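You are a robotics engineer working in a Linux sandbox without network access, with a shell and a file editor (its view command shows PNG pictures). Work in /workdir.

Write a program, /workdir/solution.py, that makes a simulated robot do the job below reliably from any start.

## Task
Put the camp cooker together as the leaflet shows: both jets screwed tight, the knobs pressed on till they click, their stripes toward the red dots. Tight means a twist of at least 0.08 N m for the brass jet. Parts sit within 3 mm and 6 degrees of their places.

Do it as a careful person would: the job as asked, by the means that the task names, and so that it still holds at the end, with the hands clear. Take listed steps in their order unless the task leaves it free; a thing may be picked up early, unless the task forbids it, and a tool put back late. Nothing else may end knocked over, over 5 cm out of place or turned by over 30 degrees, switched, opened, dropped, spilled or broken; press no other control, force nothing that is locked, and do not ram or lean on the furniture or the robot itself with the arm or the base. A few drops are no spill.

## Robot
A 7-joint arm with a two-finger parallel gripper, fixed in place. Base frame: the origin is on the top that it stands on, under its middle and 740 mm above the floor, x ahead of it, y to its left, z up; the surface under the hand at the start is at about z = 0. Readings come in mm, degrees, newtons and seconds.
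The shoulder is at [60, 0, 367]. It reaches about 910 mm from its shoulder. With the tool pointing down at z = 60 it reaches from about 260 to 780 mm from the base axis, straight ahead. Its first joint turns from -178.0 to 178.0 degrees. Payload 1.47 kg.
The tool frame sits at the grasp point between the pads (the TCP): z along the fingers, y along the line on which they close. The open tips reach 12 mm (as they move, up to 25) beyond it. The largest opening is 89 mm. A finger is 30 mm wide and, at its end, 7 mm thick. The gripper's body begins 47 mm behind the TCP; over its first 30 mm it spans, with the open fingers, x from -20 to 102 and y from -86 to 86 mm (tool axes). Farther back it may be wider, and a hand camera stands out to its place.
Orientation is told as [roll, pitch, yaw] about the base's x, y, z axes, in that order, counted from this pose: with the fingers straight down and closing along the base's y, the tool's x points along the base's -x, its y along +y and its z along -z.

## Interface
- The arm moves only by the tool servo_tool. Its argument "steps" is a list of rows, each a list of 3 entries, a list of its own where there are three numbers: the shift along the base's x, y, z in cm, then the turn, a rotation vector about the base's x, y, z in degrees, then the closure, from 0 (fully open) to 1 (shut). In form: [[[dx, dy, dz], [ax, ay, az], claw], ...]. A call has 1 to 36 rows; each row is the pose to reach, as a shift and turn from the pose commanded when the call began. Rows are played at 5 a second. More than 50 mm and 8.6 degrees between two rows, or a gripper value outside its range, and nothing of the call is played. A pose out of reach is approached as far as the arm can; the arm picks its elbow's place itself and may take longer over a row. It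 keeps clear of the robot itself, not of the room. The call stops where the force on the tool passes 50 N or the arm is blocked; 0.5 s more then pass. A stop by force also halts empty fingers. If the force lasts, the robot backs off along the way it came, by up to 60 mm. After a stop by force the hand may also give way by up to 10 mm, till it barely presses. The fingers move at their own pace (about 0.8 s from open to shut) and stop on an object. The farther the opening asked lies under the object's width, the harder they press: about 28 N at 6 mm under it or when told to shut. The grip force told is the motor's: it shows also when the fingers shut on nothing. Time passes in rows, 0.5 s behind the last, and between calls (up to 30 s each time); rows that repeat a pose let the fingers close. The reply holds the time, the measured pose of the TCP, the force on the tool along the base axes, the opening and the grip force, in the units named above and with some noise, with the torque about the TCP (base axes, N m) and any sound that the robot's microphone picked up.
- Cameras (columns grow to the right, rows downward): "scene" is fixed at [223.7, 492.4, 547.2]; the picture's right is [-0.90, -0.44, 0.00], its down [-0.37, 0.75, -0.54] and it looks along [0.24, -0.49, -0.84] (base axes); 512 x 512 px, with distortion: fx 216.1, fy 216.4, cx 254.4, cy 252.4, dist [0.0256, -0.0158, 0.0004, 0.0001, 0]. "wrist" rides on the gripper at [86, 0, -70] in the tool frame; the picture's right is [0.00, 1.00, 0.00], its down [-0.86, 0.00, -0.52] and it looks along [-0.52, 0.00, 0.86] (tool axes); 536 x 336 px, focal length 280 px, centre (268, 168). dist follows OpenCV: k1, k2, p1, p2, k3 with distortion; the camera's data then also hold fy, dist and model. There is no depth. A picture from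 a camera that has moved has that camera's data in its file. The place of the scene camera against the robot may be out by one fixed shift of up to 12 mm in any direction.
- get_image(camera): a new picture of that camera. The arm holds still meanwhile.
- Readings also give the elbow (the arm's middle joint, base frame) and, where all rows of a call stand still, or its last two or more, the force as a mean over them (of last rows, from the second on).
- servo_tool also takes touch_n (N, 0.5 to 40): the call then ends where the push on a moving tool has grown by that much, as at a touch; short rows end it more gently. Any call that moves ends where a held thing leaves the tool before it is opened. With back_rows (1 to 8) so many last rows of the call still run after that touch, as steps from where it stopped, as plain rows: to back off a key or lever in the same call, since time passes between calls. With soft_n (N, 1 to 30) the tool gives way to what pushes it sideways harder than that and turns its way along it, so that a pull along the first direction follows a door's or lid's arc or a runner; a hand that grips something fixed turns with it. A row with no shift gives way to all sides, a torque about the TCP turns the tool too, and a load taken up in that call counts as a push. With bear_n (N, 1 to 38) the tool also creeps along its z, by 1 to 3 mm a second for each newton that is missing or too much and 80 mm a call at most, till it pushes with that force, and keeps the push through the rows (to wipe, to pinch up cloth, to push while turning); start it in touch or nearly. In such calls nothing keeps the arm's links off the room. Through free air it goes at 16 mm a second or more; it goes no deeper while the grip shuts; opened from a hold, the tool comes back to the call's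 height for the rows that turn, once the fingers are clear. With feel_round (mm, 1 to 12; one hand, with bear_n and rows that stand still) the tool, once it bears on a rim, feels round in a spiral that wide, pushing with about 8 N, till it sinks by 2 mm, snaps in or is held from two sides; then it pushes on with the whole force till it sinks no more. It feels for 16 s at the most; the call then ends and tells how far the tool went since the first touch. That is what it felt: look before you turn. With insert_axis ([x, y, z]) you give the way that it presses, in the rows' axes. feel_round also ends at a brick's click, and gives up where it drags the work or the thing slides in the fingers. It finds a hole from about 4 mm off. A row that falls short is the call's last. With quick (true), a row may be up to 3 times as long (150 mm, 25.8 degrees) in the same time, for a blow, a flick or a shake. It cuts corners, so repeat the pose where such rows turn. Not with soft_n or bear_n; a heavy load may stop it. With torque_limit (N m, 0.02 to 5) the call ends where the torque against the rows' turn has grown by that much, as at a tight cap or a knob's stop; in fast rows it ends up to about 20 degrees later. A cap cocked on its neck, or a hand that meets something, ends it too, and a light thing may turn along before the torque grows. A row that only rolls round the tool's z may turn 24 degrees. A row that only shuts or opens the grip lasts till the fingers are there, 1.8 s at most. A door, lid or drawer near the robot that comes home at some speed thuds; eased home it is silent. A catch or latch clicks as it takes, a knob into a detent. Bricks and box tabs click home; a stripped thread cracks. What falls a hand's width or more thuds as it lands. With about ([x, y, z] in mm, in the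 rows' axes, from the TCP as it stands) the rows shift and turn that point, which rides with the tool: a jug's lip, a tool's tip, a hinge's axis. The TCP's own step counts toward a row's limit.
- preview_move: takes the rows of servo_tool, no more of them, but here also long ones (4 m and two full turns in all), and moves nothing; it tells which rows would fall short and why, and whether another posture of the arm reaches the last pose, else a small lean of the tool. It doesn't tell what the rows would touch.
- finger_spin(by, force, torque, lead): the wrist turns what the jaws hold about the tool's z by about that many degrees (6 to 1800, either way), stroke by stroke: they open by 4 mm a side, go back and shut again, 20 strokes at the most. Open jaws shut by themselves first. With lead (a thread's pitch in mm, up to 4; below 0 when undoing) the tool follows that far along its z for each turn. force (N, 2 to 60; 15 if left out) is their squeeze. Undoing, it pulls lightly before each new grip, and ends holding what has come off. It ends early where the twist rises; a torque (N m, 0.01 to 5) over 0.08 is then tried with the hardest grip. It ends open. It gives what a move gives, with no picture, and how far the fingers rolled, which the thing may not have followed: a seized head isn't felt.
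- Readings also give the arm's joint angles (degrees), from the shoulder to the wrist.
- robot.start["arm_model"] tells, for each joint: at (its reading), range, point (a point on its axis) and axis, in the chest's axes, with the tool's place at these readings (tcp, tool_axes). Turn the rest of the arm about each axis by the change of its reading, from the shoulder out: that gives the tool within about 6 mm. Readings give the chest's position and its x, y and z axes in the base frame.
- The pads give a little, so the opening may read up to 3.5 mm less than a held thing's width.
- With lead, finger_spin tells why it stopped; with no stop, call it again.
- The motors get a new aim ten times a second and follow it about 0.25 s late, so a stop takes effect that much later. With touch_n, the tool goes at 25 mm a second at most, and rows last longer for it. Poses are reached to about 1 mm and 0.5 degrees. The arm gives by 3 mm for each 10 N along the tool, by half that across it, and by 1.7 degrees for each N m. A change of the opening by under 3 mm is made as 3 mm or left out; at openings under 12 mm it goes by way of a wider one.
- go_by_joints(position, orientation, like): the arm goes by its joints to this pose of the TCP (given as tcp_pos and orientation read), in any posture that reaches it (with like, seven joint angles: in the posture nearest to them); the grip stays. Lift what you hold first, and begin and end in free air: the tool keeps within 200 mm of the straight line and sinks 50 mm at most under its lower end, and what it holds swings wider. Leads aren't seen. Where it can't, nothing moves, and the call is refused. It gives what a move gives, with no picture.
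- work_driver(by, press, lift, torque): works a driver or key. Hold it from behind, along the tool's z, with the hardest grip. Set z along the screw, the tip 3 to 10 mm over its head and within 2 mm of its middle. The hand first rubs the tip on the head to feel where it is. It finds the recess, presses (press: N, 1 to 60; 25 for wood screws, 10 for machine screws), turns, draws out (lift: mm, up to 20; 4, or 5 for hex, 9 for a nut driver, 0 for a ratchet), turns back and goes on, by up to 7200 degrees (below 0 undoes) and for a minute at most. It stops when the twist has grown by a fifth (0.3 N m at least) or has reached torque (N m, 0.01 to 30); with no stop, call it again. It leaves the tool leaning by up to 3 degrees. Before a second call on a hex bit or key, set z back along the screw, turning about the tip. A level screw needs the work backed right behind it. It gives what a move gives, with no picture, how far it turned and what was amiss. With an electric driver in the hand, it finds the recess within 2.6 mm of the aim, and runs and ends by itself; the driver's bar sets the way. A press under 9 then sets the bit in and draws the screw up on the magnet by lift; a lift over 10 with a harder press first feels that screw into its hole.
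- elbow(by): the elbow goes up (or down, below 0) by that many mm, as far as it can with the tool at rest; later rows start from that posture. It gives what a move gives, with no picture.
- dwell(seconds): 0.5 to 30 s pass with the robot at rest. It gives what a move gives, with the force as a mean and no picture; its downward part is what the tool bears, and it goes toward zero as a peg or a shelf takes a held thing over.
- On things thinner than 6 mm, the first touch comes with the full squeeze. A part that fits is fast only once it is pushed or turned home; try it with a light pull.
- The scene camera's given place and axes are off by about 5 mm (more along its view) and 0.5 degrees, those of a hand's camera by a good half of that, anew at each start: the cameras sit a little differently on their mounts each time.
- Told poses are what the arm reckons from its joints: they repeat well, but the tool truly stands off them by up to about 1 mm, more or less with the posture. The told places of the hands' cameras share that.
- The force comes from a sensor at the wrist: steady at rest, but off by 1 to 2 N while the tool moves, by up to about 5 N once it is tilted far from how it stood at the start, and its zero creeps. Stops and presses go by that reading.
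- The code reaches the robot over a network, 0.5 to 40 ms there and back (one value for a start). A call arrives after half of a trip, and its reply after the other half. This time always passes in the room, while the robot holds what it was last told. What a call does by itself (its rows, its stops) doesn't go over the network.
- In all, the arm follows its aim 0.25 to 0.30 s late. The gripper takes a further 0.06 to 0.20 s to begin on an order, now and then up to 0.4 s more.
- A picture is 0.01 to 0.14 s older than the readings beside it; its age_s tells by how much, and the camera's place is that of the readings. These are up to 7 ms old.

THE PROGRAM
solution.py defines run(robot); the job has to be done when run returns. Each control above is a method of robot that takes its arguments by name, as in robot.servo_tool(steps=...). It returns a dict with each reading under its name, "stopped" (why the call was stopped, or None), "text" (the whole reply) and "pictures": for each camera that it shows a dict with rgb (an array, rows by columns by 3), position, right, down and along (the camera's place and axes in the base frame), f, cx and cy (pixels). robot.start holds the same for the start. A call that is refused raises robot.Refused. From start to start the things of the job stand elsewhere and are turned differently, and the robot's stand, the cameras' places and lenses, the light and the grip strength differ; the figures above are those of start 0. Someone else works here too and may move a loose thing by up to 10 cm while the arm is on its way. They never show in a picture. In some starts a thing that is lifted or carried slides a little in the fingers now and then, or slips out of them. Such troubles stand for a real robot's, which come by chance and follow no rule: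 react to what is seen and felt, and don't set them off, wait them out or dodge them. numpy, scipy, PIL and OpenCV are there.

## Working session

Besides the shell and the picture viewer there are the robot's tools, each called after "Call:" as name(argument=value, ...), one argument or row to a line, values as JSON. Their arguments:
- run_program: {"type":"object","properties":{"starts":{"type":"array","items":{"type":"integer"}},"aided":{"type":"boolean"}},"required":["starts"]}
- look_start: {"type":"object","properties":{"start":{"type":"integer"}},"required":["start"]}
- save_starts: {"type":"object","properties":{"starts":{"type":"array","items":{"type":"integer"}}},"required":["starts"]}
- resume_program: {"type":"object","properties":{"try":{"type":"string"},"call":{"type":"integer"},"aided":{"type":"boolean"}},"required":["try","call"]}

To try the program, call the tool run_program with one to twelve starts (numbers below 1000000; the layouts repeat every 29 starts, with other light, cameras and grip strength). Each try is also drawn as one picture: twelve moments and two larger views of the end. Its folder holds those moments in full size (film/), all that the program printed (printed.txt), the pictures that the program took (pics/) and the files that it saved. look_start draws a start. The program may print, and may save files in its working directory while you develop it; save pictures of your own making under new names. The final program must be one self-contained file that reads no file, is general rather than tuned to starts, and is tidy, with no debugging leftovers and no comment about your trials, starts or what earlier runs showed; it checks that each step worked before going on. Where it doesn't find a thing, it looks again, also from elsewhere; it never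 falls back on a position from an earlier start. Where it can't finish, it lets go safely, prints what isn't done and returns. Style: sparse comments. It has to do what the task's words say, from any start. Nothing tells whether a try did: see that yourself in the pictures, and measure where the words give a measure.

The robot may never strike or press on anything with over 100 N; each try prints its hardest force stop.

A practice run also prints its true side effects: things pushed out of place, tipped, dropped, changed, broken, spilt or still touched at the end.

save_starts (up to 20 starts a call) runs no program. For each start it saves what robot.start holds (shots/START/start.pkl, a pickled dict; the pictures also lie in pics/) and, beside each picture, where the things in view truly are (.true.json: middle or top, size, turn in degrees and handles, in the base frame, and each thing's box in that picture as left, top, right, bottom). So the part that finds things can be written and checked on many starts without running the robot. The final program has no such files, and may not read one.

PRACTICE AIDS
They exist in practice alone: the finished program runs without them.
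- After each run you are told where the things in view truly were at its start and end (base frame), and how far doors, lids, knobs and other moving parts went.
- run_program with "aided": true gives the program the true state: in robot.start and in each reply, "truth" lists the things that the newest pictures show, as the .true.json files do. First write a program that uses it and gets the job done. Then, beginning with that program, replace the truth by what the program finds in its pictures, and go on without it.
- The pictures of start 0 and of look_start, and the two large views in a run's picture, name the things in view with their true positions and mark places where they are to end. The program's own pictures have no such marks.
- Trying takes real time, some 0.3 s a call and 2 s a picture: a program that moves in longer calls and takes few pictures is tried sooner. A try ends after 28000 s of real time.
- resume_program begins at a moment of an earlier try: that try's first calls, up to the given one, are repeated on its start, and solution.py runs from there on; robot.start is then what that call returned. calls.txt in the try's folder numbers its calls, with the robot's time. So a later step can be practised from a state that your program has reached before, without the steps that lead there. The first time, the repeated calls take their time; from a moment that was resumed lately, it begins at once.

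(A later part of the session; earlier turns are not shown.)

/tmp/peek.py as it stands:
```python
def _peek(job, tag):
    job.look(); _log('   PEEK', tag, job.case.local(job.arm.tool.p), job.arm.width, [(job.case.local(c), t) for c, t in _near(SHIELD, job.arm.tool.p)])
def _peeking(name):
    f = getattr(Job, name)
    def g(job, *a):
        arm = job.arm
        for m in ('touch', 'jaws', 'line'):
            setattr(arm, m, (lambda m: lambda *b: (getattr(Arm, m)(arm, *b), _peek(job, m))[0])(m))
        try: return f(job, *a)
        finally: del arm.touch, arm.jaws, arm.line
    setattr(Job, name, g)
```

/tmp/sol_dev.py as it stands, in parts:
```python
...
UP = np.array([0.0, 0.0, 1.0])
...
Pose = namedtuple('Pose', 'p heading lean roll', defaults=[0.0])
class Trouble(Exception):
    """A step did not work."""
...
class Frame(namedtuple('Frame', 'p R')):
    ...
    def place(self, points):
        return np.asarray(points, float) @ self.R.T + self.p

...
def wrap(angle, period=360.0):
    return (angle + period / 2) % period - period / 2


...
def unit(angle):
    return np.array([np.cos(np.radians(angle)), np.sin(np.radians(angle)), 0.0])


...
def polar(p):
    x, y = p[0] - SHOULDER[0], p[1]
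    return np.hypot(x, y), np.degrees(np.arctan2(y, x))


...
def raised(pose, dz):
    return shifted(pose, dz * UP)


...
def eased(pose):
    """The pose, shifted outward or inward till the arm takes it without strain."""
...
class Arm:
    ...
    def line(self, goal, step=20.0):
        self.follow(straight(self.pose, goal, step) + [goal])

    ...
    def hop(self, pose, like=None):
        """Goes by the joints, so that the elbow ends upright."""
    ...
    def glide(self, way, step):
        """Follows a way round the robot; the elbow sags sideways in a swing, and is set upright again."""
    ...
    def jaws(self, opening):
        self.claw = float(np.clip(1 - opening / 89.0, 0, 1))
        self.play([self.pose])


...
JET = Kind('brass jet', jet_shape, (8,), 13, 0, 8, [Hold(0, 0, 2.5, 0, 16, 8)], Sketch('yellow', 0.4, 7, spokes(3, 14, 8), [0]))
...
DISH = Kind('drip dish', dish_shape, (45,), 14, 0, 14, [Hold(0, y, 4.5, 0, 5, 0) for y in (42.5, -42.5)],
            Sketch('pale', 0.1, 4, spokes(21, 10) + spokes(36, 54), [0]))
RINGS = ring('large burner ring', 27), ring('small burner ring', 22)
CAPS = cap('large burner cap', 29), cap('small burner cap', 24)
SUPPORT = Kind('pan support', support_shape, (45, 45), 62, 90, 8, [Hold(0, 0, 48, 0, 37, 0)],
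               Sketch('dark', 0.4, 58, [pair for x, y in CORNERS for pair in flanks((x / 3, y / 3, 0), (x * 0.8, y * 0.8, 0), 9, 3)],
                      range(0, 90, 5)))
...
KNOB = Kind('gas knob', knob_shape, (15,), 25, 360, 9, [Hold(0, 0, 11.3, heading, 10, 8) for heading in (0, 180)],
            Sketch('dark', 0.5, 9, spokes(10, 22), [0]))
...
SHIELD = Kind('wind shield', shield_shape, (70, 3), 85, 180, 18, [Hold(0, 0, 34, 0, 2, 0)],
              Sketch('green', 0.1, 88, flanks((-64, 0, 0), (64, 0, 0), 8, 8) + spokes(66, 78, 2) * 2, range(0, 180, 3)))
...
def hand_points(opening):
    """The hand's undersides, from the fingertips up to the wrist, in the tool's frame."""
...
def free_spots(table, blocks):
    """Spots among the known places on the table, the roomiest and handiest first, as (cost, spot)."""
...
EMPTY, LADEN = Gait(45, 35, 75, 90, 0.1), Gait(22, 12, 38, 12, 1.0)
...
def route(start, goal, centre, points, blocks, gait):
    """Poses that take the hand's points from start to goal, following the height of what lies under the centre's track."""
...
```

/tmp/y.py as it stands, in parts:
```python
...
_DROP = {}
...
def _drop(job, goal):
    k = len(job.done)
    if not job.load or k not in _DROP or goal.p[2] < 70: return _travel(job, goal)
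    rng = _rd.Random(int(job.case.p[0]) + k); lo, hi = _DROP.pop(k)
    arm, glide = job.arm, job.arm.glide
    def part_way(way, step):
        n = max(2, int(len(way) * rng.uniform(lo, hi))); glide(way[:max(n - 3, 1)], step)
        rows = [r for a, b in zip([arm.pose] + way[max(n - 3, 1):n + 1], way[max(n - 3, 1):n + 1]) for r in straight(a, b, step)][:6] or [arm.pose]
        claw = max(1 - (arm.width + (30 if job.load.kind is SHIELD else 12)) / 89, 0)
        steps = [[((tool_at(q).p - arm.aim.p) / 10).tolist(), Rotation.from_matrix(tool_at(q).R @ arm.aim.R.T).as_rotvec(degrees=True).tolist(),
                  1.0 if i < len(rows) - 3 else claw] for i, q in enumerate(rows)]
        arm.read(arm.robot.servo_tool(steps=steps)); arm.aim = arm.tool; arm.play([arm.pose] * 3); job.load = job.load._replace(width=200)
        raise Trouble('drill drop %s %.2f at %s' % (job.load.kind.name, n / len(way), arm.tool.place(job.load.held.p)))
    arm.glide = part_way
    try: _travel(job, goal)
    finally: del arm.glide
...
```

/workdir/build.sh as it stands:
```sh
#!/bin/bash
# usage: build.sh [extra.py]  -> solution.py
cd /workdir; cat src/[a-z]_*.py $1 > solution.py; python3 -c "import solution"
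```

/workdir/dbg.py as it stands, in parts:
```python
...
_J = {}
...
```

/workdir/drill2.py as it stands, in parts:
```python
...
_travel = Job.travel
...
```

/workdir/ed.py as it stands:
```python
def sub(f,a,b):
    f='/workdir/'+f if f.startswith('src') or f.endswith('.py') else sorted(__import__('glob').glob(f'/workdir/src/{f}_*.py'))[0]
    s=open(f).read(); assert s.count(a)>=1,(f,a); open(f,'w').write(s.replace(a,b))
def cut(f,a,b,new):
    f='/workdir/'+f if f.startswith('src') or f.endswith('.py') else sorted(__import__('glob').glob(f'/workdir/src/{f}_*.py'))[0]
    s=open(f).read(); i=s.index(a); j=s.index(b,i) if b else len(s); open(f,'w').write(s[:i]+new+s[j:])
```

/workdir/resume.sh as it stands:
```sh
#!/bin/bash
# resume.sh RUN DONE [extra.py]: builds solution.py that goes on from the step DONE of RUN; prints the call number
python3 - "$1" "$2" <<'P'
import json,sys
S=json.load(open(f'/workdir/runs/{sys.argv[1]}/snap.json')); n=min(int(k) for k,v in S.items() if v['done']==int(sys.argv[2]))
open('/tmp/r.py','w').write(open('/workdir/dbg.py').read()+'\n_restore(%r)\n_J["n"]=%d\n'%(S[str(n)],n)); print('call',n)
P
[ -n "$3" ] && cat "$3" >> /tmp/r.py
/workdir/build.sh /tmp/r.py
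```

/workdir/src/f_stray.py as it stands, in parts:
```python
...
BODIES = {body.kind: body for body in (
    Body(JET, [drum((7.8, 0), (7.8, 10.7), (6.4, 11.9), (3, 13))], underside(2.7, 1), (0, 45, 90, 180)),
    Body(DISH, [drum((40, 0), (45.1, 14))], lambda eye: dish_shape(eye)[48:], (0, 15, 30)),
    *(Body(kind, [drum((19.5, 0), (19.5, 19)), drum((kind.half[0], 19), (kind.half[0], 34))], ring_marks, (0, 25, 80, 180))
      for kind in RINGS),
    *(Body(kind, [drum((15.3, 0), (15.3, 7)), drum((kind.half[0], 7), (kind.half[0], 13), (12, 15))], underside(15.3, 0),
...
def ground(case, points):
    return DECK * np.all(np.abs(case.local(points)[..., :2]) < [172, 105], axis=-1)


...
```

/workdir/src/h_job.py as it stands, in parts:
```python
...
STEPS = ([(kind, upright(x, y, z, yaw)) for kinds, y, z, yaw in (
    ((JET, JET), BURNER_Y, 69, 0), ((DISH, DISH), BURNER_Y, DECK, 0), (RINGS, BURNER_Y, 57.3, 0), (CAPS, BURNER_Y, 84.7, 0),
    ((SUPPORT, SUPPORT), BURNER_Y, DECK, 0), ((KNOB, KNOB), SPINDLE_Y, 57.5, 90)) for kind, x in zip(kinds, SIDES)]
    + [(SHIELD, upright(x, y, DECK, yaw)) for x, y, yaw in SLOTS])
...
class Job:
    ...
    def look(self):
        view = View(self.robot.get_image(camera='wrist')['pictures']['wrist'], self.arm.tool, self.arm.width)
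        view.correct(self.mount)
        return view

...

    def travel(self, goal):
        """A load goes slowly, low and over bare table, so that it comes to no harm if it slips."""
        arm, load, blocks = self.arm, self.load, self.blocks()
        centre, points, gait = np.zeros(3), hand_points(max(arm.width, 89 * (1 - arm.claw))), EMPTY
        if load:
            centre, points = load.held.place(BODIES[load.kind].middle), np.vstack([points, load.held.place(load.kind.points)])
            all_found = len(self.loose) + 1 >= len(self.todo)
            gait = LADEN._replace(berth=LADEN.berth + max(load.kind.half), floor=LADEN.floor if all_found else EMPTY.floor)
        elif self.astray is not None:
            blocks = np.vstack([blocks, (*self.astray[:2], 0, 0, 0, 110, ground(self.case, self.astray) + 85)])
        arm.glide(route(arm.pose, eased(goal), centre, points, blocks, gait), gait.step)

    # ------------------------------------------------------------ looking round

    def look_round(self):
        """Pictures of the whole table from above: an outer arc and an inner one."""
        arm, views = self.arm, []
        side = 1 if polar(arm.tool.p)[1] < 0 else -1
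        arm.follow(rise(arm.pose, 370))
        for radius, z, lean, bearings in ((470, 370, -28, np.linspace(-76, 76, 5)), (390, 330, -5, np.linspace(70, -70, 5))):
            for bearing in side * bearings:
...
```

View /workdir/v/a.png

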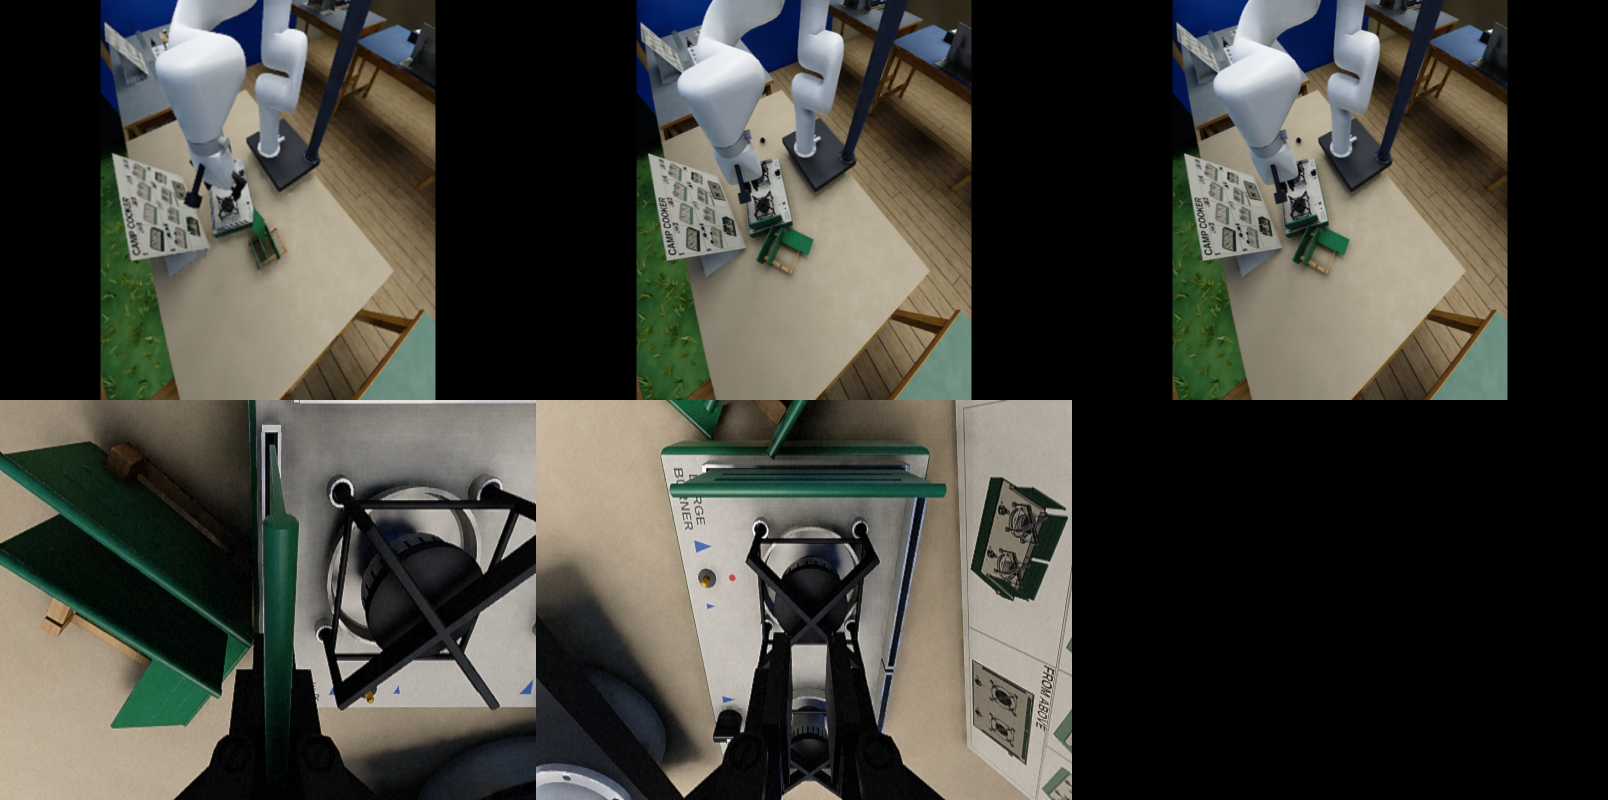

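```bash
cd /workdir
./py <<'E'
from ed import *
cut('h','    def travel(self, goal):','    # ------------------------------------------------------------ looking round','''    def missing(self):
        """The kinds of the parts whose places aren't known."""
        kinds = [kind for kind, _ in self.todo]
        for part in self.loose + [self.load] * bool(self.load):
            kinds.remove(part.kind) if part.kind in kinds else None
        return kinds

    def travel(self, goal):
        """A load goes slowly, low and over bare table, so that it comes to no harm if it slips."""
        arm, load, blocks = self.arm, self.load, self.blocks()
        centre, points, gait = np.zeros(3), hand_points(max(arm.width, 89 * (1 - arm.claw))), EMPTY
        if load:
            centre, points = load.held.place(BODIES[load.kind].middle), np.vstack([points, load.held.place(load.kind.points)])
            gait = LADEN._replace(berth=LADEN.berth + max(load.kind.half))
        elif self.astray is not None:
            blocks = np.vstack([blocks, (*self.astray[:2], 0, 0, 0, 110, ground(self.case, self.astray) + 85)])
        gait = gait._replace(floor=max([gait.floor] + [kind.height + 30 for kind in self.missing()]))
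        arm.glide(route(arm.pose, eased(goal), centre, points, blocks, gait), gait.step)

''')
sub('h','''        for part in self.loose + [self.load] * bool(self.load):
            kinds.remove(part.kind) if part.kind in kinds else None
        return kinds
''','''        known = [part.kind for part in (*self.loose, self.load) if part]
        return [kind for kind in kinds if kinds.count(kind) > known.count(kind)]
''')
sub('drill2.py',"    rng = _rd.Random(int(job.case.p[0]) + k); lo, hi = _DROP.pop(k)\n","""    rng = _rd.Random(int(job.case.p[0]) + k); lo, hi, *to = _DROP.pop(k)
    if to: goal = Pose(np.array(to[:3], float), polar(to)[1] + to[3], 0.0)
""")
E
(cat drill2.py /tmp/peek.py; echo "_DROP.update({12:(0.99,1.0,150,480,110,90)}); _J['until']=13; _peeking('lean_on_wall'); _peeking('take_leaning')") > /tmp/y.py; ./resume.sh 042_start1 12 /tmp/y.py
```

```text
call 442
```

Call:
resume_program(
  try="042_start1",
  call=442,
  aided=true,
)

```text
start 1: the program ran to its end; ended at 1208 s after 170 calls; force stops 0; side effects: none; picture: runs/046_start1/film.png
truly, at the start (base frame, mm): cooker case middle [351.0, 59.0, 39.0], turned -107.0 degrees; drip dish middle [312.0, 544.0, 7.0], turned 102.0 degrees; large burner ring middle [315.0, -477.0, 17.0], turned -54.0 degrees; large burner cap middle [165.0, -400.0, 8.0], turned -10.0 degrees; pan support middle [62.0, 320.0, 31.0], turned -16.0 degrees; drip dish middle [435.0, -272.0, 7.0], turned -112.0 degrees; small burner ring middle [247.0, -222.0, 17.0], turned 168.0 degrees; small burner cap middle [254.0, -380.0, 8.0], turned 148.0 degrees; pan support middle [450.0, -444.0, 31.0], turned 154.0 degrees; wind shield middle [244.0, 368.0, 49.0], turned -94.0 degrees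; wind shield middle [286.0, 365.0, 49.0], turned -94.0 degrees; wind shield middle [328.0, 362.0, 49.0], turned -94.0 degrees; wind shield middle [370.0, 359.0, 49.0], turned -94.0 degrees; gas knob middle [23.0, -282.0, 13.0], turned -66.0 degrees; gas knob middle [540.0, -293.0, 13.0], turned 34.0 degrees; cooker leaflet middle [641.0, 11.0, 133.0], turned -89.0 degrees
truly, at the end (base frame, mm): cooker case middle [350.0, 59.0, 39.0], turned -107.0 degrees; drip dish middle [387.0, 139.0, 62.0], turned 36.0 degrees; large burner ring middle [387.0, 139.0, 74.0], turned 36.0 degrees; large burner cap middle [387.0, 139.0, 93.0], turned 93.0 degrees; pan support middle [387.0, 139.0, 86.0], turned -107.0 degrees; drip dish middle [340.0, -14.0, 62.0], turned -79.0 degrees; small burner ring middle [340.0, -15.0, 74.0], turned -149.0 degrees; small burner cap middle [340.0, -14.0, 93.0], turned -159.0 degrees; pan support middle [341.0, -14.0, 86.0], turned 163.0 degrees; wind shield middle [407.0, 217.0, 98.0], turned -17.0 degrees; wind shield middle [286.0, 365.0, 49.0], turned -94.0 degrees; wind shield middle [328.0, 362.0, 49.0], turned -94.0 degrees; wind shield middle [370.0, 359.0, 49.0], turned -94.0 degrees; gas knob middle [222.0, -278.0, 11.0], turned 116.0 degrees; gas knob middle [251.0, 13.0, 70.0], turned -107.0 degrees; shield rack middle [307.0, 363.0, 13.0], turned -94.0 degrees
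[443 #0 898s] STOP FORCE  1, the hardest at 63 N servo_tool  [265.4, 205.9, 143.6] [18.0, -10.6, 28.1, 162.6, 
[458 #2 924s] TROUBLE the held thing left the tool; the commanded pose is now the measured one
[489 #10 993s] SEEK wind shield 2.17 [152.8 507.7   2. ] tilt 89 [(array([153., 508.,   2.]), 89)]
[489 #10 993s] EDGES 1 -88
[499 #10 1018s] STOP FORCE  2, the hardest at 63 N servo_tool stopped in row 17: the arm was blocked (arm near
[499 #10 1018s] TROUBLE stopped in row 17: the arm was blocked (arm near the robot's body); the commanded pose
[521 #14 1063s] SEEK wind shield 2.13 [152.1 507.2   2.4] tilt 88 [(array([152., 507.,   2.]), 89)]
[521 #14 1063s] EDGES 1 -88
[552 #20 1117s] LEANS
[567 #24 1140s] SEEK wind shield 1.67 [265.8 -99.8  44. ] tilt 23 [(array([266., -99.,  39.]), 24)]
[567 #24 1140s] LEANS take [199.9 -37.7   4.7]
END 1208.2 todo []
```

```bash
cd /workdir && grep -vE "find_again" runs/046_start1/log.txt | cut -c1-150 | head -60
```

```text
[442 #0 0s] WIND SHIELD [243.4 368.2] cost 9 lean 0  r411 b63 t22 r408 b32 t-48
[443 #0 898s] STOP FORCE  1, the hardest at 63 N servo_tool  [265.4, 205.9, 143.6] [18.0, -10.6, 28.1, 162.6, 16.0, 30.3, 37.7] [-0.4, 0.0, 0.6]
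[455 #2 917s]     grip [-0.4 -0.2  0. ] [ 0.  -0.  -0.4] 0.89
[456 #2 919s]     width 1.9
[458 #2 924s] STOP go_by_joints the held thing left the tool; the commanded pose is now the measured one [149.8, 479.9, 109.7] [-0.3, -0.5, 0.8] [58.3
[458 #2 924s] TROUBLE the held thing left the tool; the commanded pose is now the measured one
[489 #10 993s] SEEK wind shield 2.17 [152.8 507.7   2. ] tilt 89 [(array([153., 508.,   2.]), 89)]
[489 #10 993s] EDGES 1 -88
[494 #10 1008s]     touch [-0.1 -0.1  4.4] [-0.4  0.   1. ] w 88.8
[499 #10 1018s] STOP FORCE  2, the hardest at 63 N servo_tool stopped in row 17: the arm was blocked (arm near the robot's body); th [141.9, 309.6, 10
[499 #10 1018s] STOP servo_tool stopped in row 17: the arm was blocked (arm near the robot's body); the commanded pose is now the measured one [141.9,
[499 #10 1018s] TROUBLE stopped in row 17: the arm was blocked (arm near the robot's body); the commanded pose is now the measured one
[505 #10 1033s]     touch [-0.3  0.2  5.3] [-0.5 -0.1  0.3] w 84.8
[521 #14 1063s] SEEK wind shield 2.13 [152.1 507.2   2.4] tilt 88 [(array([152., 507.,   2.]), 89)]
[521 #14 1063s] EDGES 1 -88
[526 #14 1079s]     touch [-0.2 -0.3  4.3] [-0.3 -0.4  1.4] w 88.8
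[542 #15 1106s]    PEEK line [201.3 -40.1  56.6] 84.8 [(array([190.6, -39.4,  50. ]), 33)]
[543 #15 1109s]     touch [-1.5 -5.4  0.1] [-0.4 -1.   0. ] w 84.8
[544 #16 1109s]    PEEK touch [190.9 -39.9  56.8] 84.8 [(array([181.1, -39.2,  50. ]), 33)]
[546 #17 1111s]    PEEK touch [195.2 -39.9  51.2] 84.8 [(array([185.3, -39. ,  44. ]), 33)]
[548 #18 1112s]    PEEK jaws [195.2 -39.9  51.2] 88.8 [(array([182.8, -37.6,  39. ]), 24)]
[550 #19 1115s]    PEEK line [225.1 -39.9  53.9] 88.8 [(array([182.8, -37.6,  39. ]), 24)]
[552 #20 1117s]    PEEK line [225.9 -40.1 164.2] 88.8 [(array([182.8, -37.6,  39. ]), 24)]
[552 #20 1117s] LEANS
[567 #24 1140s] SEEK wind shield 1.67 [265.8 -99.8  44. ] tilt 23 [(array([266., -99.,  39.]), 24)]
[567 #24 1140s] LEANS take [199.9 -37.7   4.7]
[572 #25 1159s]    PEEK touch [168.  -36.9  99.6] 21.9 [(array([182.8, -37.6,  39. ]), 24)]
[574 #26 1162s]    PEEK line [206.8 -37.9 100.1] 21.9 [(array([199.5, -37.8,  43. ]), 1)]
[576 #27 1164s]    PEEK line [200.3 -38.2 100.2] 21.9 [(array([195.4, -38. ,  42. ]), 6)]
[578 #28 1164s]    PEEK jaws [200.3 -38.2 100.2] 14.0 [(array([202.7, -37.9,  43. ]), 3)]
[580 #29 1167s]    PEEK touch [200.7 -37.6  87.2] 14.0 [(array([202.7, -37.9,  43. ]), 3)]
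[582 #30 1168s]    PEEK jaws [200.6 -37.7  87.2] 5.7 [(array([200.5, -37.5,  43. ]), 0)]
[585 #31 1170s]    PEEK line [200.3 -37.7  91.2] 5.7 [(array([200.5, -37.5,  47. ]), 0)]
[587 #32 1172s]    PEEK line [224.8 -38.1  91.4] 5.7 [(array([224.8, -38.5,  47. ]), 0)]
[588 #32 1174s]     touch [ 0.  -0.   3.6] [-0.9 -0.5  1.8] w 5.7
[589 #33 1174s]    PEEK touch [225.  -37.6  87. ] 5.7 [(array([224.5, -37.5,  43. ]), 0)]
[591 #34 1175s]    PEEK jaws [225.  -37.6  87. ] 14.9 [(array([227.7, -37.6,  43. ]), 4)]
[593 #35 1178s]    PEEK touch [224.9 -37.6  58.5] 14.9 [(array([228.6, -37.3,  42. ]), 5)]
[595 #36 1179s]    PEEK jaws [224.8 -37.9  58.4] 1.9 [(array([224.8, -38.5,  43. ]), 0)]
[597 #37 1180s]     grip [-0.8 -0.  -0. ] [ 0.  0. -0.] 0.78
[599 #38 1181s]    PEEK line [225.1 -37.8  84.6] 1.9 [(array([224.5, -37.5,  69. ]), 0)]
[604 #39 1191s]     check_load [-0.  -0.1  0.7] [-0. -0. -0.] 0.83
[604 #39 1191s]     check_case [ 0.9  0.1 -0.1] [-0.   0.  -0.1] 0.47
[606 #39 1198s]     touch [ 0.2 -0.1  5.6] [-0.6 -0.4  0.8] w 1.9
[610 #40 1206s]     looks_seated [-0.1 -0.3 -0. ] [ 0.   0.  -0.1] 0.81
```

```bash
cd /workdir; grep -E "^\[499" runs/046_start1/log.txt | cut -c1-420; grep -h "near the robot" runs/0*/log.txt | grep "STOP servo\|STOP go" | cut -c100-330 | head; sed -n '/^49[5-9] /p;/^50[0-2] /p' runs/046_start1/calls.txt
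```

```text
[499 #10 1018s] STOP FORCE  2, the hardest at 63 N servo_tool stopped in row 17: the arm was blocked (arm near the robot's body); th [141.9, 309.6, 102.9] [17.9, 9.1, 64.7, 162.9, 64.1, -2.3, 0.9] [-0.2, 0.1, 0.1]
[499 #10 1018s] STOP servo_tool stopped in row 17: the arm was blocked (arm near the robot's body); the commanded pose is now the measured one [141.9, 309.6, 102.9] [-0.2, 0.1, 0.1] [17.9, 9.1, 64.7, 162.9, 64.1, -2.3, 0.9] 
[499 #10 1018s] TROUBLE stopped in row 17: the arm was blocked (arm near the robot's body); the commanded pose is now the measured one
 the commanded pose is now the measured one [141.9, 309.6, 102.9] [-0.2, 0.1, 0.1] [17.9, 9.1, 64.7, 162.9, 64.1, -2.3, 0.9] 
495 1009.4 s servo_tool
496 1011.0 s servo_tool
497 1011.7 s servo_tool
498 1013.4 s servo_tool
499 1018.0 s servo_tool
500 1019.7 s servo_tool
501 1021.6 s go_by_joints
502 1022.4 s servo_tool
```

```bash
cd /workdir && (cat drill2.py; cat <<'E'
_s0 = Job.survey
def _s1(job):
    _s0(job); job.todo.insert(0, job.done.pop(10))
Job.survey = _s1
_J['until'] = 12
E
) > /tmp/y.py; ./resume.sh 042_start1 12 /tmp/y.py
```

```text
call 442
```

Call:
resume_program(
  try="042_start1",
  call=442,
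  aided=true,
)

```text
start 1: the program ran to its end; ended at 1108 s after 109 calls; force stops 0; side effects: none; picture: runs/047_start1/film.png
truly, at the start (base frame, mm): cooker case middle [351.0, 59.0, 39.0], turned -107.0 degrees; drip dish middle [312.0, 544.0, 7.0], turned 102.0 degrees; large burner ring middle [315.0, -477.0, 17.0], turned -54.0 degrees; large burner cap middle [165.0, -400.0, 8.0], turned -10.0 degrees; pan support middle [62.0, 320.0, 31.0], turned -16.0 degrees; drip dish middle [435.0, -272.0, 7.0], turned -112.0 degrees; small burner ring middle [247.0, -222.0, 17.0], turned 168.0 degrees; small burner cap middle [254.0, -380.0, 8.0], turned 148.0 degrees; pan support middle [450.0, -444.0, 31.0], turned 154.0 degrees; wind shield middle [244.0, 368.0, 49.0], turned -94.0 degrees; wind shield middle [286.0, 365.0, 49.0], turned -94.0 degrees; wind shield middle [328.0, 362.0, 49.0], turned -94.0 degrees; wind shield middle [370.0, 359.0, 49.0], turned -94.0 degrees; gas knob middle [23.0, -282.0, 13.0], turned -66.0 degrees; gas knob middle [540.0, -293.0, 13.0], turned 34.0 degrees; cooker leaflet middle [641.0, 11.0, 133.0], turned -89.0 degrees
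truly, at the end (base frame, mm): cooker case middle [350.0, 59.0, 39.0], turned -107.0 degrees; drip dish middle [387.0, 139.0, 62.0], turned 36.0 degrees; large burner ring middle [387.0, 139.0, 74.0], turned 36.0 degrees; large burner cap middle [387.0, 139.0, 93.0], turned 93.0 degrees; pan support middle [387.0, 139.0, 86.0], turned -107.0 degrees; drip dish middle [340.0, -14.0, 62.0], turned -79.0 degrees; small burner ring middle [340.0, -15.0, 74.0], turned -149.0 degrees; small burner cap middle [340.0, -14.0, 93.0], turned -159.0 degrees; pan support middle [341.0, -14.0, 86.0], turned 163.0 degrees; wind shield middle [244.0, 368.0, 49.0], turned -94.0 degrees; wind shield middle [286.0, 365.0, 49.0], turned -94.0 degrees; wind shield middle [328.0, 362.0, 49.0], turned -94.0 degrees; wind shield middle [370.0, 359.0, 49.0], turned -94.0 degrees; gas knob middle [297.0, 166.0, 70.0], turned -107.0 degrees; gas knob middle [251.0, 13.0, 70.0], turned -107.0 degrees; shield rack middle [306.0, 364.0, 13.0], turned -94.0 degrees
[443 #0 896s] STOP FORCE  1, the hardest at 63 N servo_tool  [247.5, 13.5, 148.7] [-1.2, -30.8, 3.8, 176.9, 7.
[497 #14 990s] SEEK gas knob 2.03 [ 221.7 -278.4   10.4] tilt 126 [(array([ 222., -278.,   11.]), 125)]
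[497 #14 990s] REGRIP cost 23 [ 223.3 -281.5   30.3] tw -4 35 -> -50.0 1
[524 #18 1053s] SEEK gas knob 1.97 [ 260.1 -409.1   12.6] tilt 0 [(array([ 261., -409.,   13.]), 0)]
END 1108.1 todo []
```

```bash
cd /workdir && cat runs/047_start1/log.txt | cut -c1-220 | head -50
```

```text
[443 #0 896s] STOP FORCE  1, the hardest at 63 N servo_tool  [247.5, 13.5, 148.7] [-1.2, -30.8, 3.8, 176.9, 7.2, 42.7, 12.9] [-0.3, 0.0, 0.5]
[497 #14 990s] SEEK gas knob 2.03 [ 221.7 -278.4   10.4] tilt 126 [(array([ 222., -278.,   11.]), 125)]
[497 #14 990s] REGRIP cost 23 [ 223.3 -281.5   30.3] tw -4 35 -> -50.0 1
[505 #14 1016s]   rest (array([ 257.3, -404.5,   27.3]), 0)
[510 #14 1026s]     touch [ 0.3 -0.3  4.3] [-2.2 -0.3  1.6] w 30.0
[524 #18 1053s] SEEK gas knob 1.97 [ 260.1 -409.1   12.6] tilt 0 [(array([ 261., -409.,   13.]), 0)]
[524 #18 1053s] GAS KNOB [ 260.1 -409. ] cost 1 lean 0  r455 b-63 t77 r289 b35 t-51
[528 #19 1071s]     find_again [0.2 0.1 0. ] [ 0.   0.  -0.9] 0.86
[533 #20 1076s]     grip [-0.2  0.1  0. ] [0.  0.  0.4] 0.59
[534 #20 1077s]     width 10.0
[543 #21 1097s]     check_load [ 0.  -0.1  0. ] [-0. -0. -0.] 0.55
[543 #21 1097s]     check_case [ 0.4  0.4 -0.2] [ 0.  -0.  -0.1] 0.84
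[545 #21 1101s] heard snap [-0.5, 0.1, 1.4]
[545 #21 1101s]     felt [ 0.4  0.6 -0.7]
```

```bash
cd /workdir
cat >> drill2.py <<'E'
_TOPPLE = {}
_travel2 = Job.travel
def _topple(job, goal):
    k = len(job.done)
    if not job.load or k not in _TOPPLE: return _travel2(job, goal)
    roll, z = _TOPPLE.pop(k); arm = job.arm
    spot = free_spots(job.table, job.blocks())[0][1]
    over = Pose(spot + 130 * UP, polar(spot)[1], 0.0); _travel(job, over)
    arm.line(over._replace(roll=roll)); arm.line(Pose(spot + z * UP, over.heading, 0.0, roll))
    at = arm.tool.place(job.load.held.p); arm.jaws(arm.width + 25); arm.line(raised(arm.pose, 60)); arm.line(over)
    job.astray, job.load = at, None
    raise Trouble('drill topple at %s' % at)
Job.travel = _topple
E
(cat dbg.py drill2.py; echo "_TOPPLE.update({0:(70,50),1:(-70,50),4:(75,70),5:(-75,70),6:(80,90)}); _J['until']=7; _J['lines']=30") > /tmp/x.py; ./build.sh /tmp/x.py
```

```text
(no output)
```

Call:
run_program(
  starts=[2,9],
  aided=true,
)

```text
start 2: the program ran to its end; ended at 1182 s after 550 calls; force stops 0; side effects: none; picture: runs/048_start2/film.png
truly, at the start (base frame, mm): cooker case middle [282.0, 26.0, 39.0], turned -95.0 degrees; drip dish middle [253.0, 495.0, 7.0], turned -72.0 degrees; large burner ring middle [72.0, -192.0, 17.0], turned -31.0 degrees; large burner cap middle [244.0, -416.0, 8.0], turned 52.0 degrees; pan support middle [156.0, 308.0, 31.0], turned 157.0 degrees; drip dish middle [428.0, -238.0, 7.0], turned -77.0 degrees; small burner ring middle [337.0, -281.0, 17.0], turned -89.0 degrees; small burner cap middle [170.0, -241.0, 8.0], turned 169.0 degrees; pan support middle [478.0, -408.0, 31.0], turned -92.0 degrees; wind shield middle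 [394.0, 342.0, 49.0], turned -87.0 degrees; wind shield middle [436.0, 344.0, 49.0], turned -87.0 degrees; wind shield middle [478.0, 346.0, 49.0], turned -87.0 degrees; wind shield middle [520.0, 348.0, 49.0], turned -87.0 degrees; brass jet middle [346.0, -191.0, 7.0], turned -21.0 degrees; gas knob middle [467.0, -121.0, 13.0], turned -47.0 degrees; brass jet middle [489.0, -326.0, 7.0], turned 168.0 degrees
truly, at the end (base frame, mm): cooker case middle [282.0, 26.0, 39.0], turned -95.0 degrees; drip dish middle [288.0, -48.0, 62.0], turned -147.0 degrees; large burner ring middle [301.0, 112.0, 74.0], turned 166.0 degrees; large burner cap middle [301.0, 112.0, 93.0], turned 130.0 degrees; pan support middle [156.0, 308.0, 31.0], turned 157.0 degrees; drip dish middle [301.0, 112.0, 62.0], turned -31.0 degrees; small burner ring middle [287.0, -47.0, 74.0], turned 71.0 degrees; small burner cap middle [170.0, -241.0, 8.0], turned 169.0 degrees; pan support middle [478.0, -408.0, 31.0], turned -92.0 degrees; wind shield middle [396.0, 342.0, 49.0], turned -87.0 degrees; wind shield middle [435.0, 344.0, 49.0], turned -87.0 degrees; wind shield middle [477.0, 347.0, 49.0], turned -87.0 degrees; wind shield middle [519.0, 349.0, 49.0], turned -87.0 degrees; brass jet middle [288.0, -48.0, 76.0], turned -36.0 degrees; gas knob middle [467.0, -121.0, 13.0], turned -47.0 degrees; gas knob middle [528.0, -255.0, 13.0], turned 125.0 degrees
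[48 #14 62s] SURVEY 16 of 16 [286.   32.7   0. ] -94.6 [ 0.4 -1.  -0.6 -0.1  0.1  0.   0.1  0.   0.1] [564.  1
[68 #16 104s] TROUBLE drill topple at [476.7  55.1  40.3]
[82 #20 129s] SEEK brass jet 1.96 [476.2  44.2   8.4] tilt 88 [(array([476.,  44.,   8.]), 87)]
[82 #20 129s] REGRIP cost 13 [476.5  36.7  27. ] tw -92 0 -> -50.0 1
[115 #24 190s] SEEK brass jet 1.96 [ 358.3 -381.5    6.7] tilt 3 [(array([ 358., -381.,    7.]), 0)]
[163 #29 371s] TROUBLE drill topple at [481.7   3.4  40.4]
[177 #33 396s] SEEK brass jet 1.95 [481.7  14.    7.8] tilt 90 [(array([481.,  15.,   8.]), 87)]
[177 #33 396s] REGRIP cost 13 [480.9  21.5  26.5] tw 93 0 -> -50.0 0
[207 #37 460s] SEEK brass jet 1.94 [ 358.5 -381.4    6.8] tilt 3 [(array([ 359., -381.,    7.]), 0)]
[302 #50 717s] TROUBLE drill topple at [205.5 463.9  60.1]
[316 #54 742s] SEEK large burner ring 1.21 [213.3 453.5  28.9] tilt 81 [(array([211., 455.,  27.]), 90)]
[357 #68 808s] SEEK large burner ring 1.14 [214.  453.8  29.8] tilt 79 [(array([211., 455.,  27.]), 90)]
[357 #68 808s] REGRIP cost 4 [227.6 443.9  42.9] tw -102 35 -> -46.12824847023535 0
[386 #72 871s] SEEK large burner ring 2.03 [321.6 452.9  17.7] tilt 1 [(array([321., 453.,  17.]), 0)]
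[424 #78 935s] TROUBLE drill topple at [ 332.2 -281.7   58.7]
[448 #86 986s] SEEK small burner ring 1.57 [ 392.4 -338.4   22.4] tilt 90 [(array([ 392., -338.,   22.]), 90)]
[448 #86 986s] REGRIP cost 8 [ 404.8 -325.1   36.3] tw 91 35 -> -50.0 0
[478 #90 1057s] SEEK small burner ring 2.04 [ 433.7 -271.3   17.6] tilt 0 [(array([ 433., -271.,   17.]), 0)]
[513 #96 1118s] TROUBLE drill topple at [ 374.2 -232.1   86. ]
[527 #100 1143s] SEEK large burner cap 1.98 [ 370.9 -231.3    7.6] tilt 1 [(array([ 371., -231.,    8.]), 0)]
END 1181.5 todo []

start 9: the program ran to its end; ended at 1247 s after 551 calls; force stops 1, the hardest at 73 N; side effects: none; picture: runs/048_start9/film.png
truly, at the start (base frame, mm): cooker case middle [286.0, 76.0, 39.0], turned -89.0 degrees; drip dish middle [325.0, 563.0, 7.0], turned 92.0 degrees; large burner ring middle [110.0, -203.0, 17.0], turned -155.0 degrees; large burner cap middle [239.0, -391.0, 8.0], turned -34.0 degrees; pan support middle [136.0, 506.0, 31.0], turned 56.0 degrees; drip dish middle [385.0, -165.0, 7.0], turned -90.0 degrees; small burner ring middle [442.0, 31.0, 17.0], turned 79.0 degrees; small burner cap middle [441.0, -372.0, 8.0], turned -133.0 degrees; pan support middle [528.0, -188.0, 31.0], turned -119.0 degrees; wind shield middle [272.0, 376.0, 49.0], turned -69.0 degrees; wind shield middle [311.0, 391.0, 49.0], turned -69.0 degrees; wind shield middle [350.0, 406.0, 49.0], turned -69.0 degrees; wind shield middle [390.0, 421.0, 49.0], turned -69.0 degrees; gas knob middle [192.0, -229.0, 13.0], turned -42.0 degrees; gas knob middle [249.0, -224.0, 13.0], turned -20.0 degrees; shield rack middle [330.0, 398.0, 13.0], turned -69.0 degrees
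truly, at the end (base frame, mm): cooker case middle [286.0, 76.0, 39.0], turned -89.0 degrees; drip dish middle [297.0, 163.0, 62.0], turned 43.0 degrees; large burner ring middle [297.0, 163.0, 74.0], turned -35.0 degrees; large burner cap middle [297.0, 164.0, 93.0], turned 59.0 degrees; pan support middle [136.0, 506.0, 31.0], turned 56.0 degrees; drip dish middle [300.0, 4.0, 62.0], turned -68.0 degrees; small burner ring middle [299.0, 4.0, 74.0], turned 102.0 degrees; pan support middle [528.0, -188.0, 31.0], turned -119.0 degrees; wind shield middle [274.0, 375.0, 49.0], turned -69.0 degrees; wind shield middle [312.0, 390.0, 49.0], turned -69.0 degrees; wind shield middle [351.0, 406.0, 49.0], turned -69.0 degrees; wind shield middle [389.0, 420.0, 49.0], turned -69.0 degrees; brass jet middle [299.0, 3.0, 76.0], turned -152.0 degrees; gas knob middle [192.0, -229.0, 13.0], turned -42.0 degrees; gas knob middle [249.0, -224.0, 13.0], turned -20.0 degrees; cooker leaflet middle [586.0, 143.0, 133.0], turned -88.0 degrees
[49 #14 61s] SURVEY 16 of 16 [289.2  83.4   0. ] -89.2 [ 2.1 -0.4 -1.5 -0.2 -0.  -0.   0.   0.1 -0.1] [490. 13
[72 #16 115s] STOP FORCE  1, the hardest at 73 N servo_tool stopped in row 5: the force on the tool passed its
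[72 #16 115s] TROUBLE stopped in row 5: the force on the tool passed its limit at 73 N (the readings are from 
[105 #20 177s] SEEK brass jet 1.97 [ 160.8 -321.6    6.4] tilt 1 [(array([ 160., -322.,    7.]), 0)]
[159 #25 384s] TROUBLE drill topple at [172.6 341.9  40.5]
[173 #29 410s] SEEK brass jet 1.97 [163.9 332.1   9. ] tilt 88 [(array([163., 332.,   8.]), 87)]
[173 #29 410s] REGRIP cost 14 [157.2 328.6  27.6] tw 133 0 -> -50.0 -1
[209 #33 487s] SEEK brass jet 1.96 [ 363.8 -337.3    7.1] tilt 1 [(array([ 363., -338.,    7.]), 0)]
[293 #46 728s] TROUBLE drill topple at [ 386.7 -220.3   58.6]
[319 #54 783s] SEEK large burner ring 2.04 [ 469.  -272.6   17.5] tilt 180 []
[319 #54 783s] REGRIP cost 37 [ 469.5 -273.2   28.5] tw -21 35 -> -50.0 0
[346 #58 845s] SEEK large burner ring 1.80 [ 377.2 -272.6   24.9] tilt 67 [(array([ 377., -273.,   25.]), 67)]
[346 #58 845s] REGRIP cost 2 [ 387.6 -282.5   42.2] tw -2 25 -> -42.43391984898386 0
[373 #62 907s] SEEK large burner ring 2.00 [ 368.  -257.3   18. ] tilt 2 [(array([ 368., -257.,   17.]), 0)]
[419 #68 991s] TROUBLE drill topple at [ 332.7 -282.1   59.1]
[443 #76 1043s] SEEK small burner ring 1.66 [ 400.1 -350.4   22. ] tilt 81 [(array([ 400., -351.,   22.]), 81)
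[443 #76 1043s] REGRIP cost 8 [ 406.5 -345.3   43.1] tw 81 30 -> -50.0 -0
[474 #80 1115s] SEEK small burner ring 2.02 [ 397.7 -283.3   17.9] tilt 1 [(array([ 397., -283.,   17.]), 0)]
[512 #86 1181s] TROUBLE drill topple at [ 374.5 -232.3   85.8]
[526 #90 1206s] SEEK large burner cap 2.00 [ 390.3 -212.4    8.2] tilt 1 [(array([ 390., -212.,    8.]), 0)]
END 1246.7 todo []
```

```bash
cd /workdir
grep -E "^\[(6[0-9]|7[0-2]) " runs/048_start9/log.txt | cut -c1-250 | tail -4
./py <<'E'
import pickle, json, glob, numpy as np
T=pickle.load(open('truth.pkl','rb')); t=T[1]; print(type(t)); print(t[0] if isinstance(t,list) else list(t.items())[0])
print([x for x in t if 'knob' in x['name']][0])
E
```

```text
[61 #16 87s]     width 15.9
[72 #16 115s] STOP FORCE  1, the hardest at 73 N servo_tool stopped in row 5: the force on the tool passed its limit at 73 N (the  [148.8, 350.7, 80.7] [39.5, 41.9, 5.9, 123.4, 52.6, 73.5, -75.3] [-0.7, 0.7, 1.3]
[72 #16 115s] STOP servo_tool stopped in row 5: the force on the tool passed its limit at 73 N (the readings are from after the stop); the commanded pose is now the measured one [148.8, 350.7, 80.7] [-0.7, 0.7, 1.3] [39.5, 41.9, 5.9, 123.4, 52.6, 73.
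[72 #16 115s] TROUBLE stopped in row 5: the force on the tool passed its limit at 73 N (the readings are from after the stop); the commanded pose is now the measured one
<class 'list'>
{'name': 'cooker case', 'centre': [351.0, 59.0, 39.0], 'size': [356.0, 210.0, 77.0], 'yaw': -107.0, 'tilt': 0, 'foot_top_z': [0.0, 77.0]}
{'name': 'gas knob', 'centre': [23.0, -282.0, 13.0], 'size': [30.0, 30.0, 25.0], 'yaw': -66.0, 'tilt': 0, 'foot_top_z': [0.0, 25.0]}
```

```bash
cd /workdir && cat > verdict.py <<'E'
_MID = {JET: 76, DISH: 62, RINGS[0]: 74, RINGS[1]: 74, CAPS[0]: 93, CAPS[1]: 93, SUPPORT: 86, KNOB: 70, SHIELD: 97.7}
_run2 = _run
def _run(robot):
    _run2(robot)
    job = _J['job']
    if 'truth' not in robot.start: return
    n, T = len(_L), []
    for k in (0, 1):
        job.arm.hop(eased(Pose(job.case.p + 330 * UP - 60 * unit(polar(job.case.p)[1]) + 90 * (2 * k - 1) * job.case.R[:, 0], polar(job.case.p)[1], -10)))
        job.look(); T += _J['truth']
    out = []
    for i, (kind, seat) in enumerate(STEPS):
        p = job.case.place([*seat.p[:2], _MID[kind]])
        c = sorted([t for t in T if t['name'] == kind.name], key=lambda t: np.linalg.norm(t['centre'] - p))
        if not c or kind is JET and np.linalg.norm(c[0]['centre'] - p) > 50:
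            out += ['%d unseen' % i] * (kind not in (JET, *RINGS)); continue
        e = (c[0]['centre'] - p) @ job.case.R; yaw = wrap(c[0]['yaw'] - job.case.yaw - seat.yaw * (kind is not KNOB), kind.symmetry or 1)
        if np.linalg.norm(e[:2]) > 2.6 or abs(e[2]) > 1.4 or c[0]['tilt'] > 4 or abs(yaw) > 3.5:
            out.append('%d %s %s tilt %d yaw %.0f' % (i, kind.name, e, c[0]['tilt'], yaw))
    print('VERDICT', '; '.join(out) or 'all right')
E
(cat dbg.py verdict.py; echo "_J['lines']=12") > /tmp/x.py; ./build.sh /tmp/x.py
```

```text
(no output)
```

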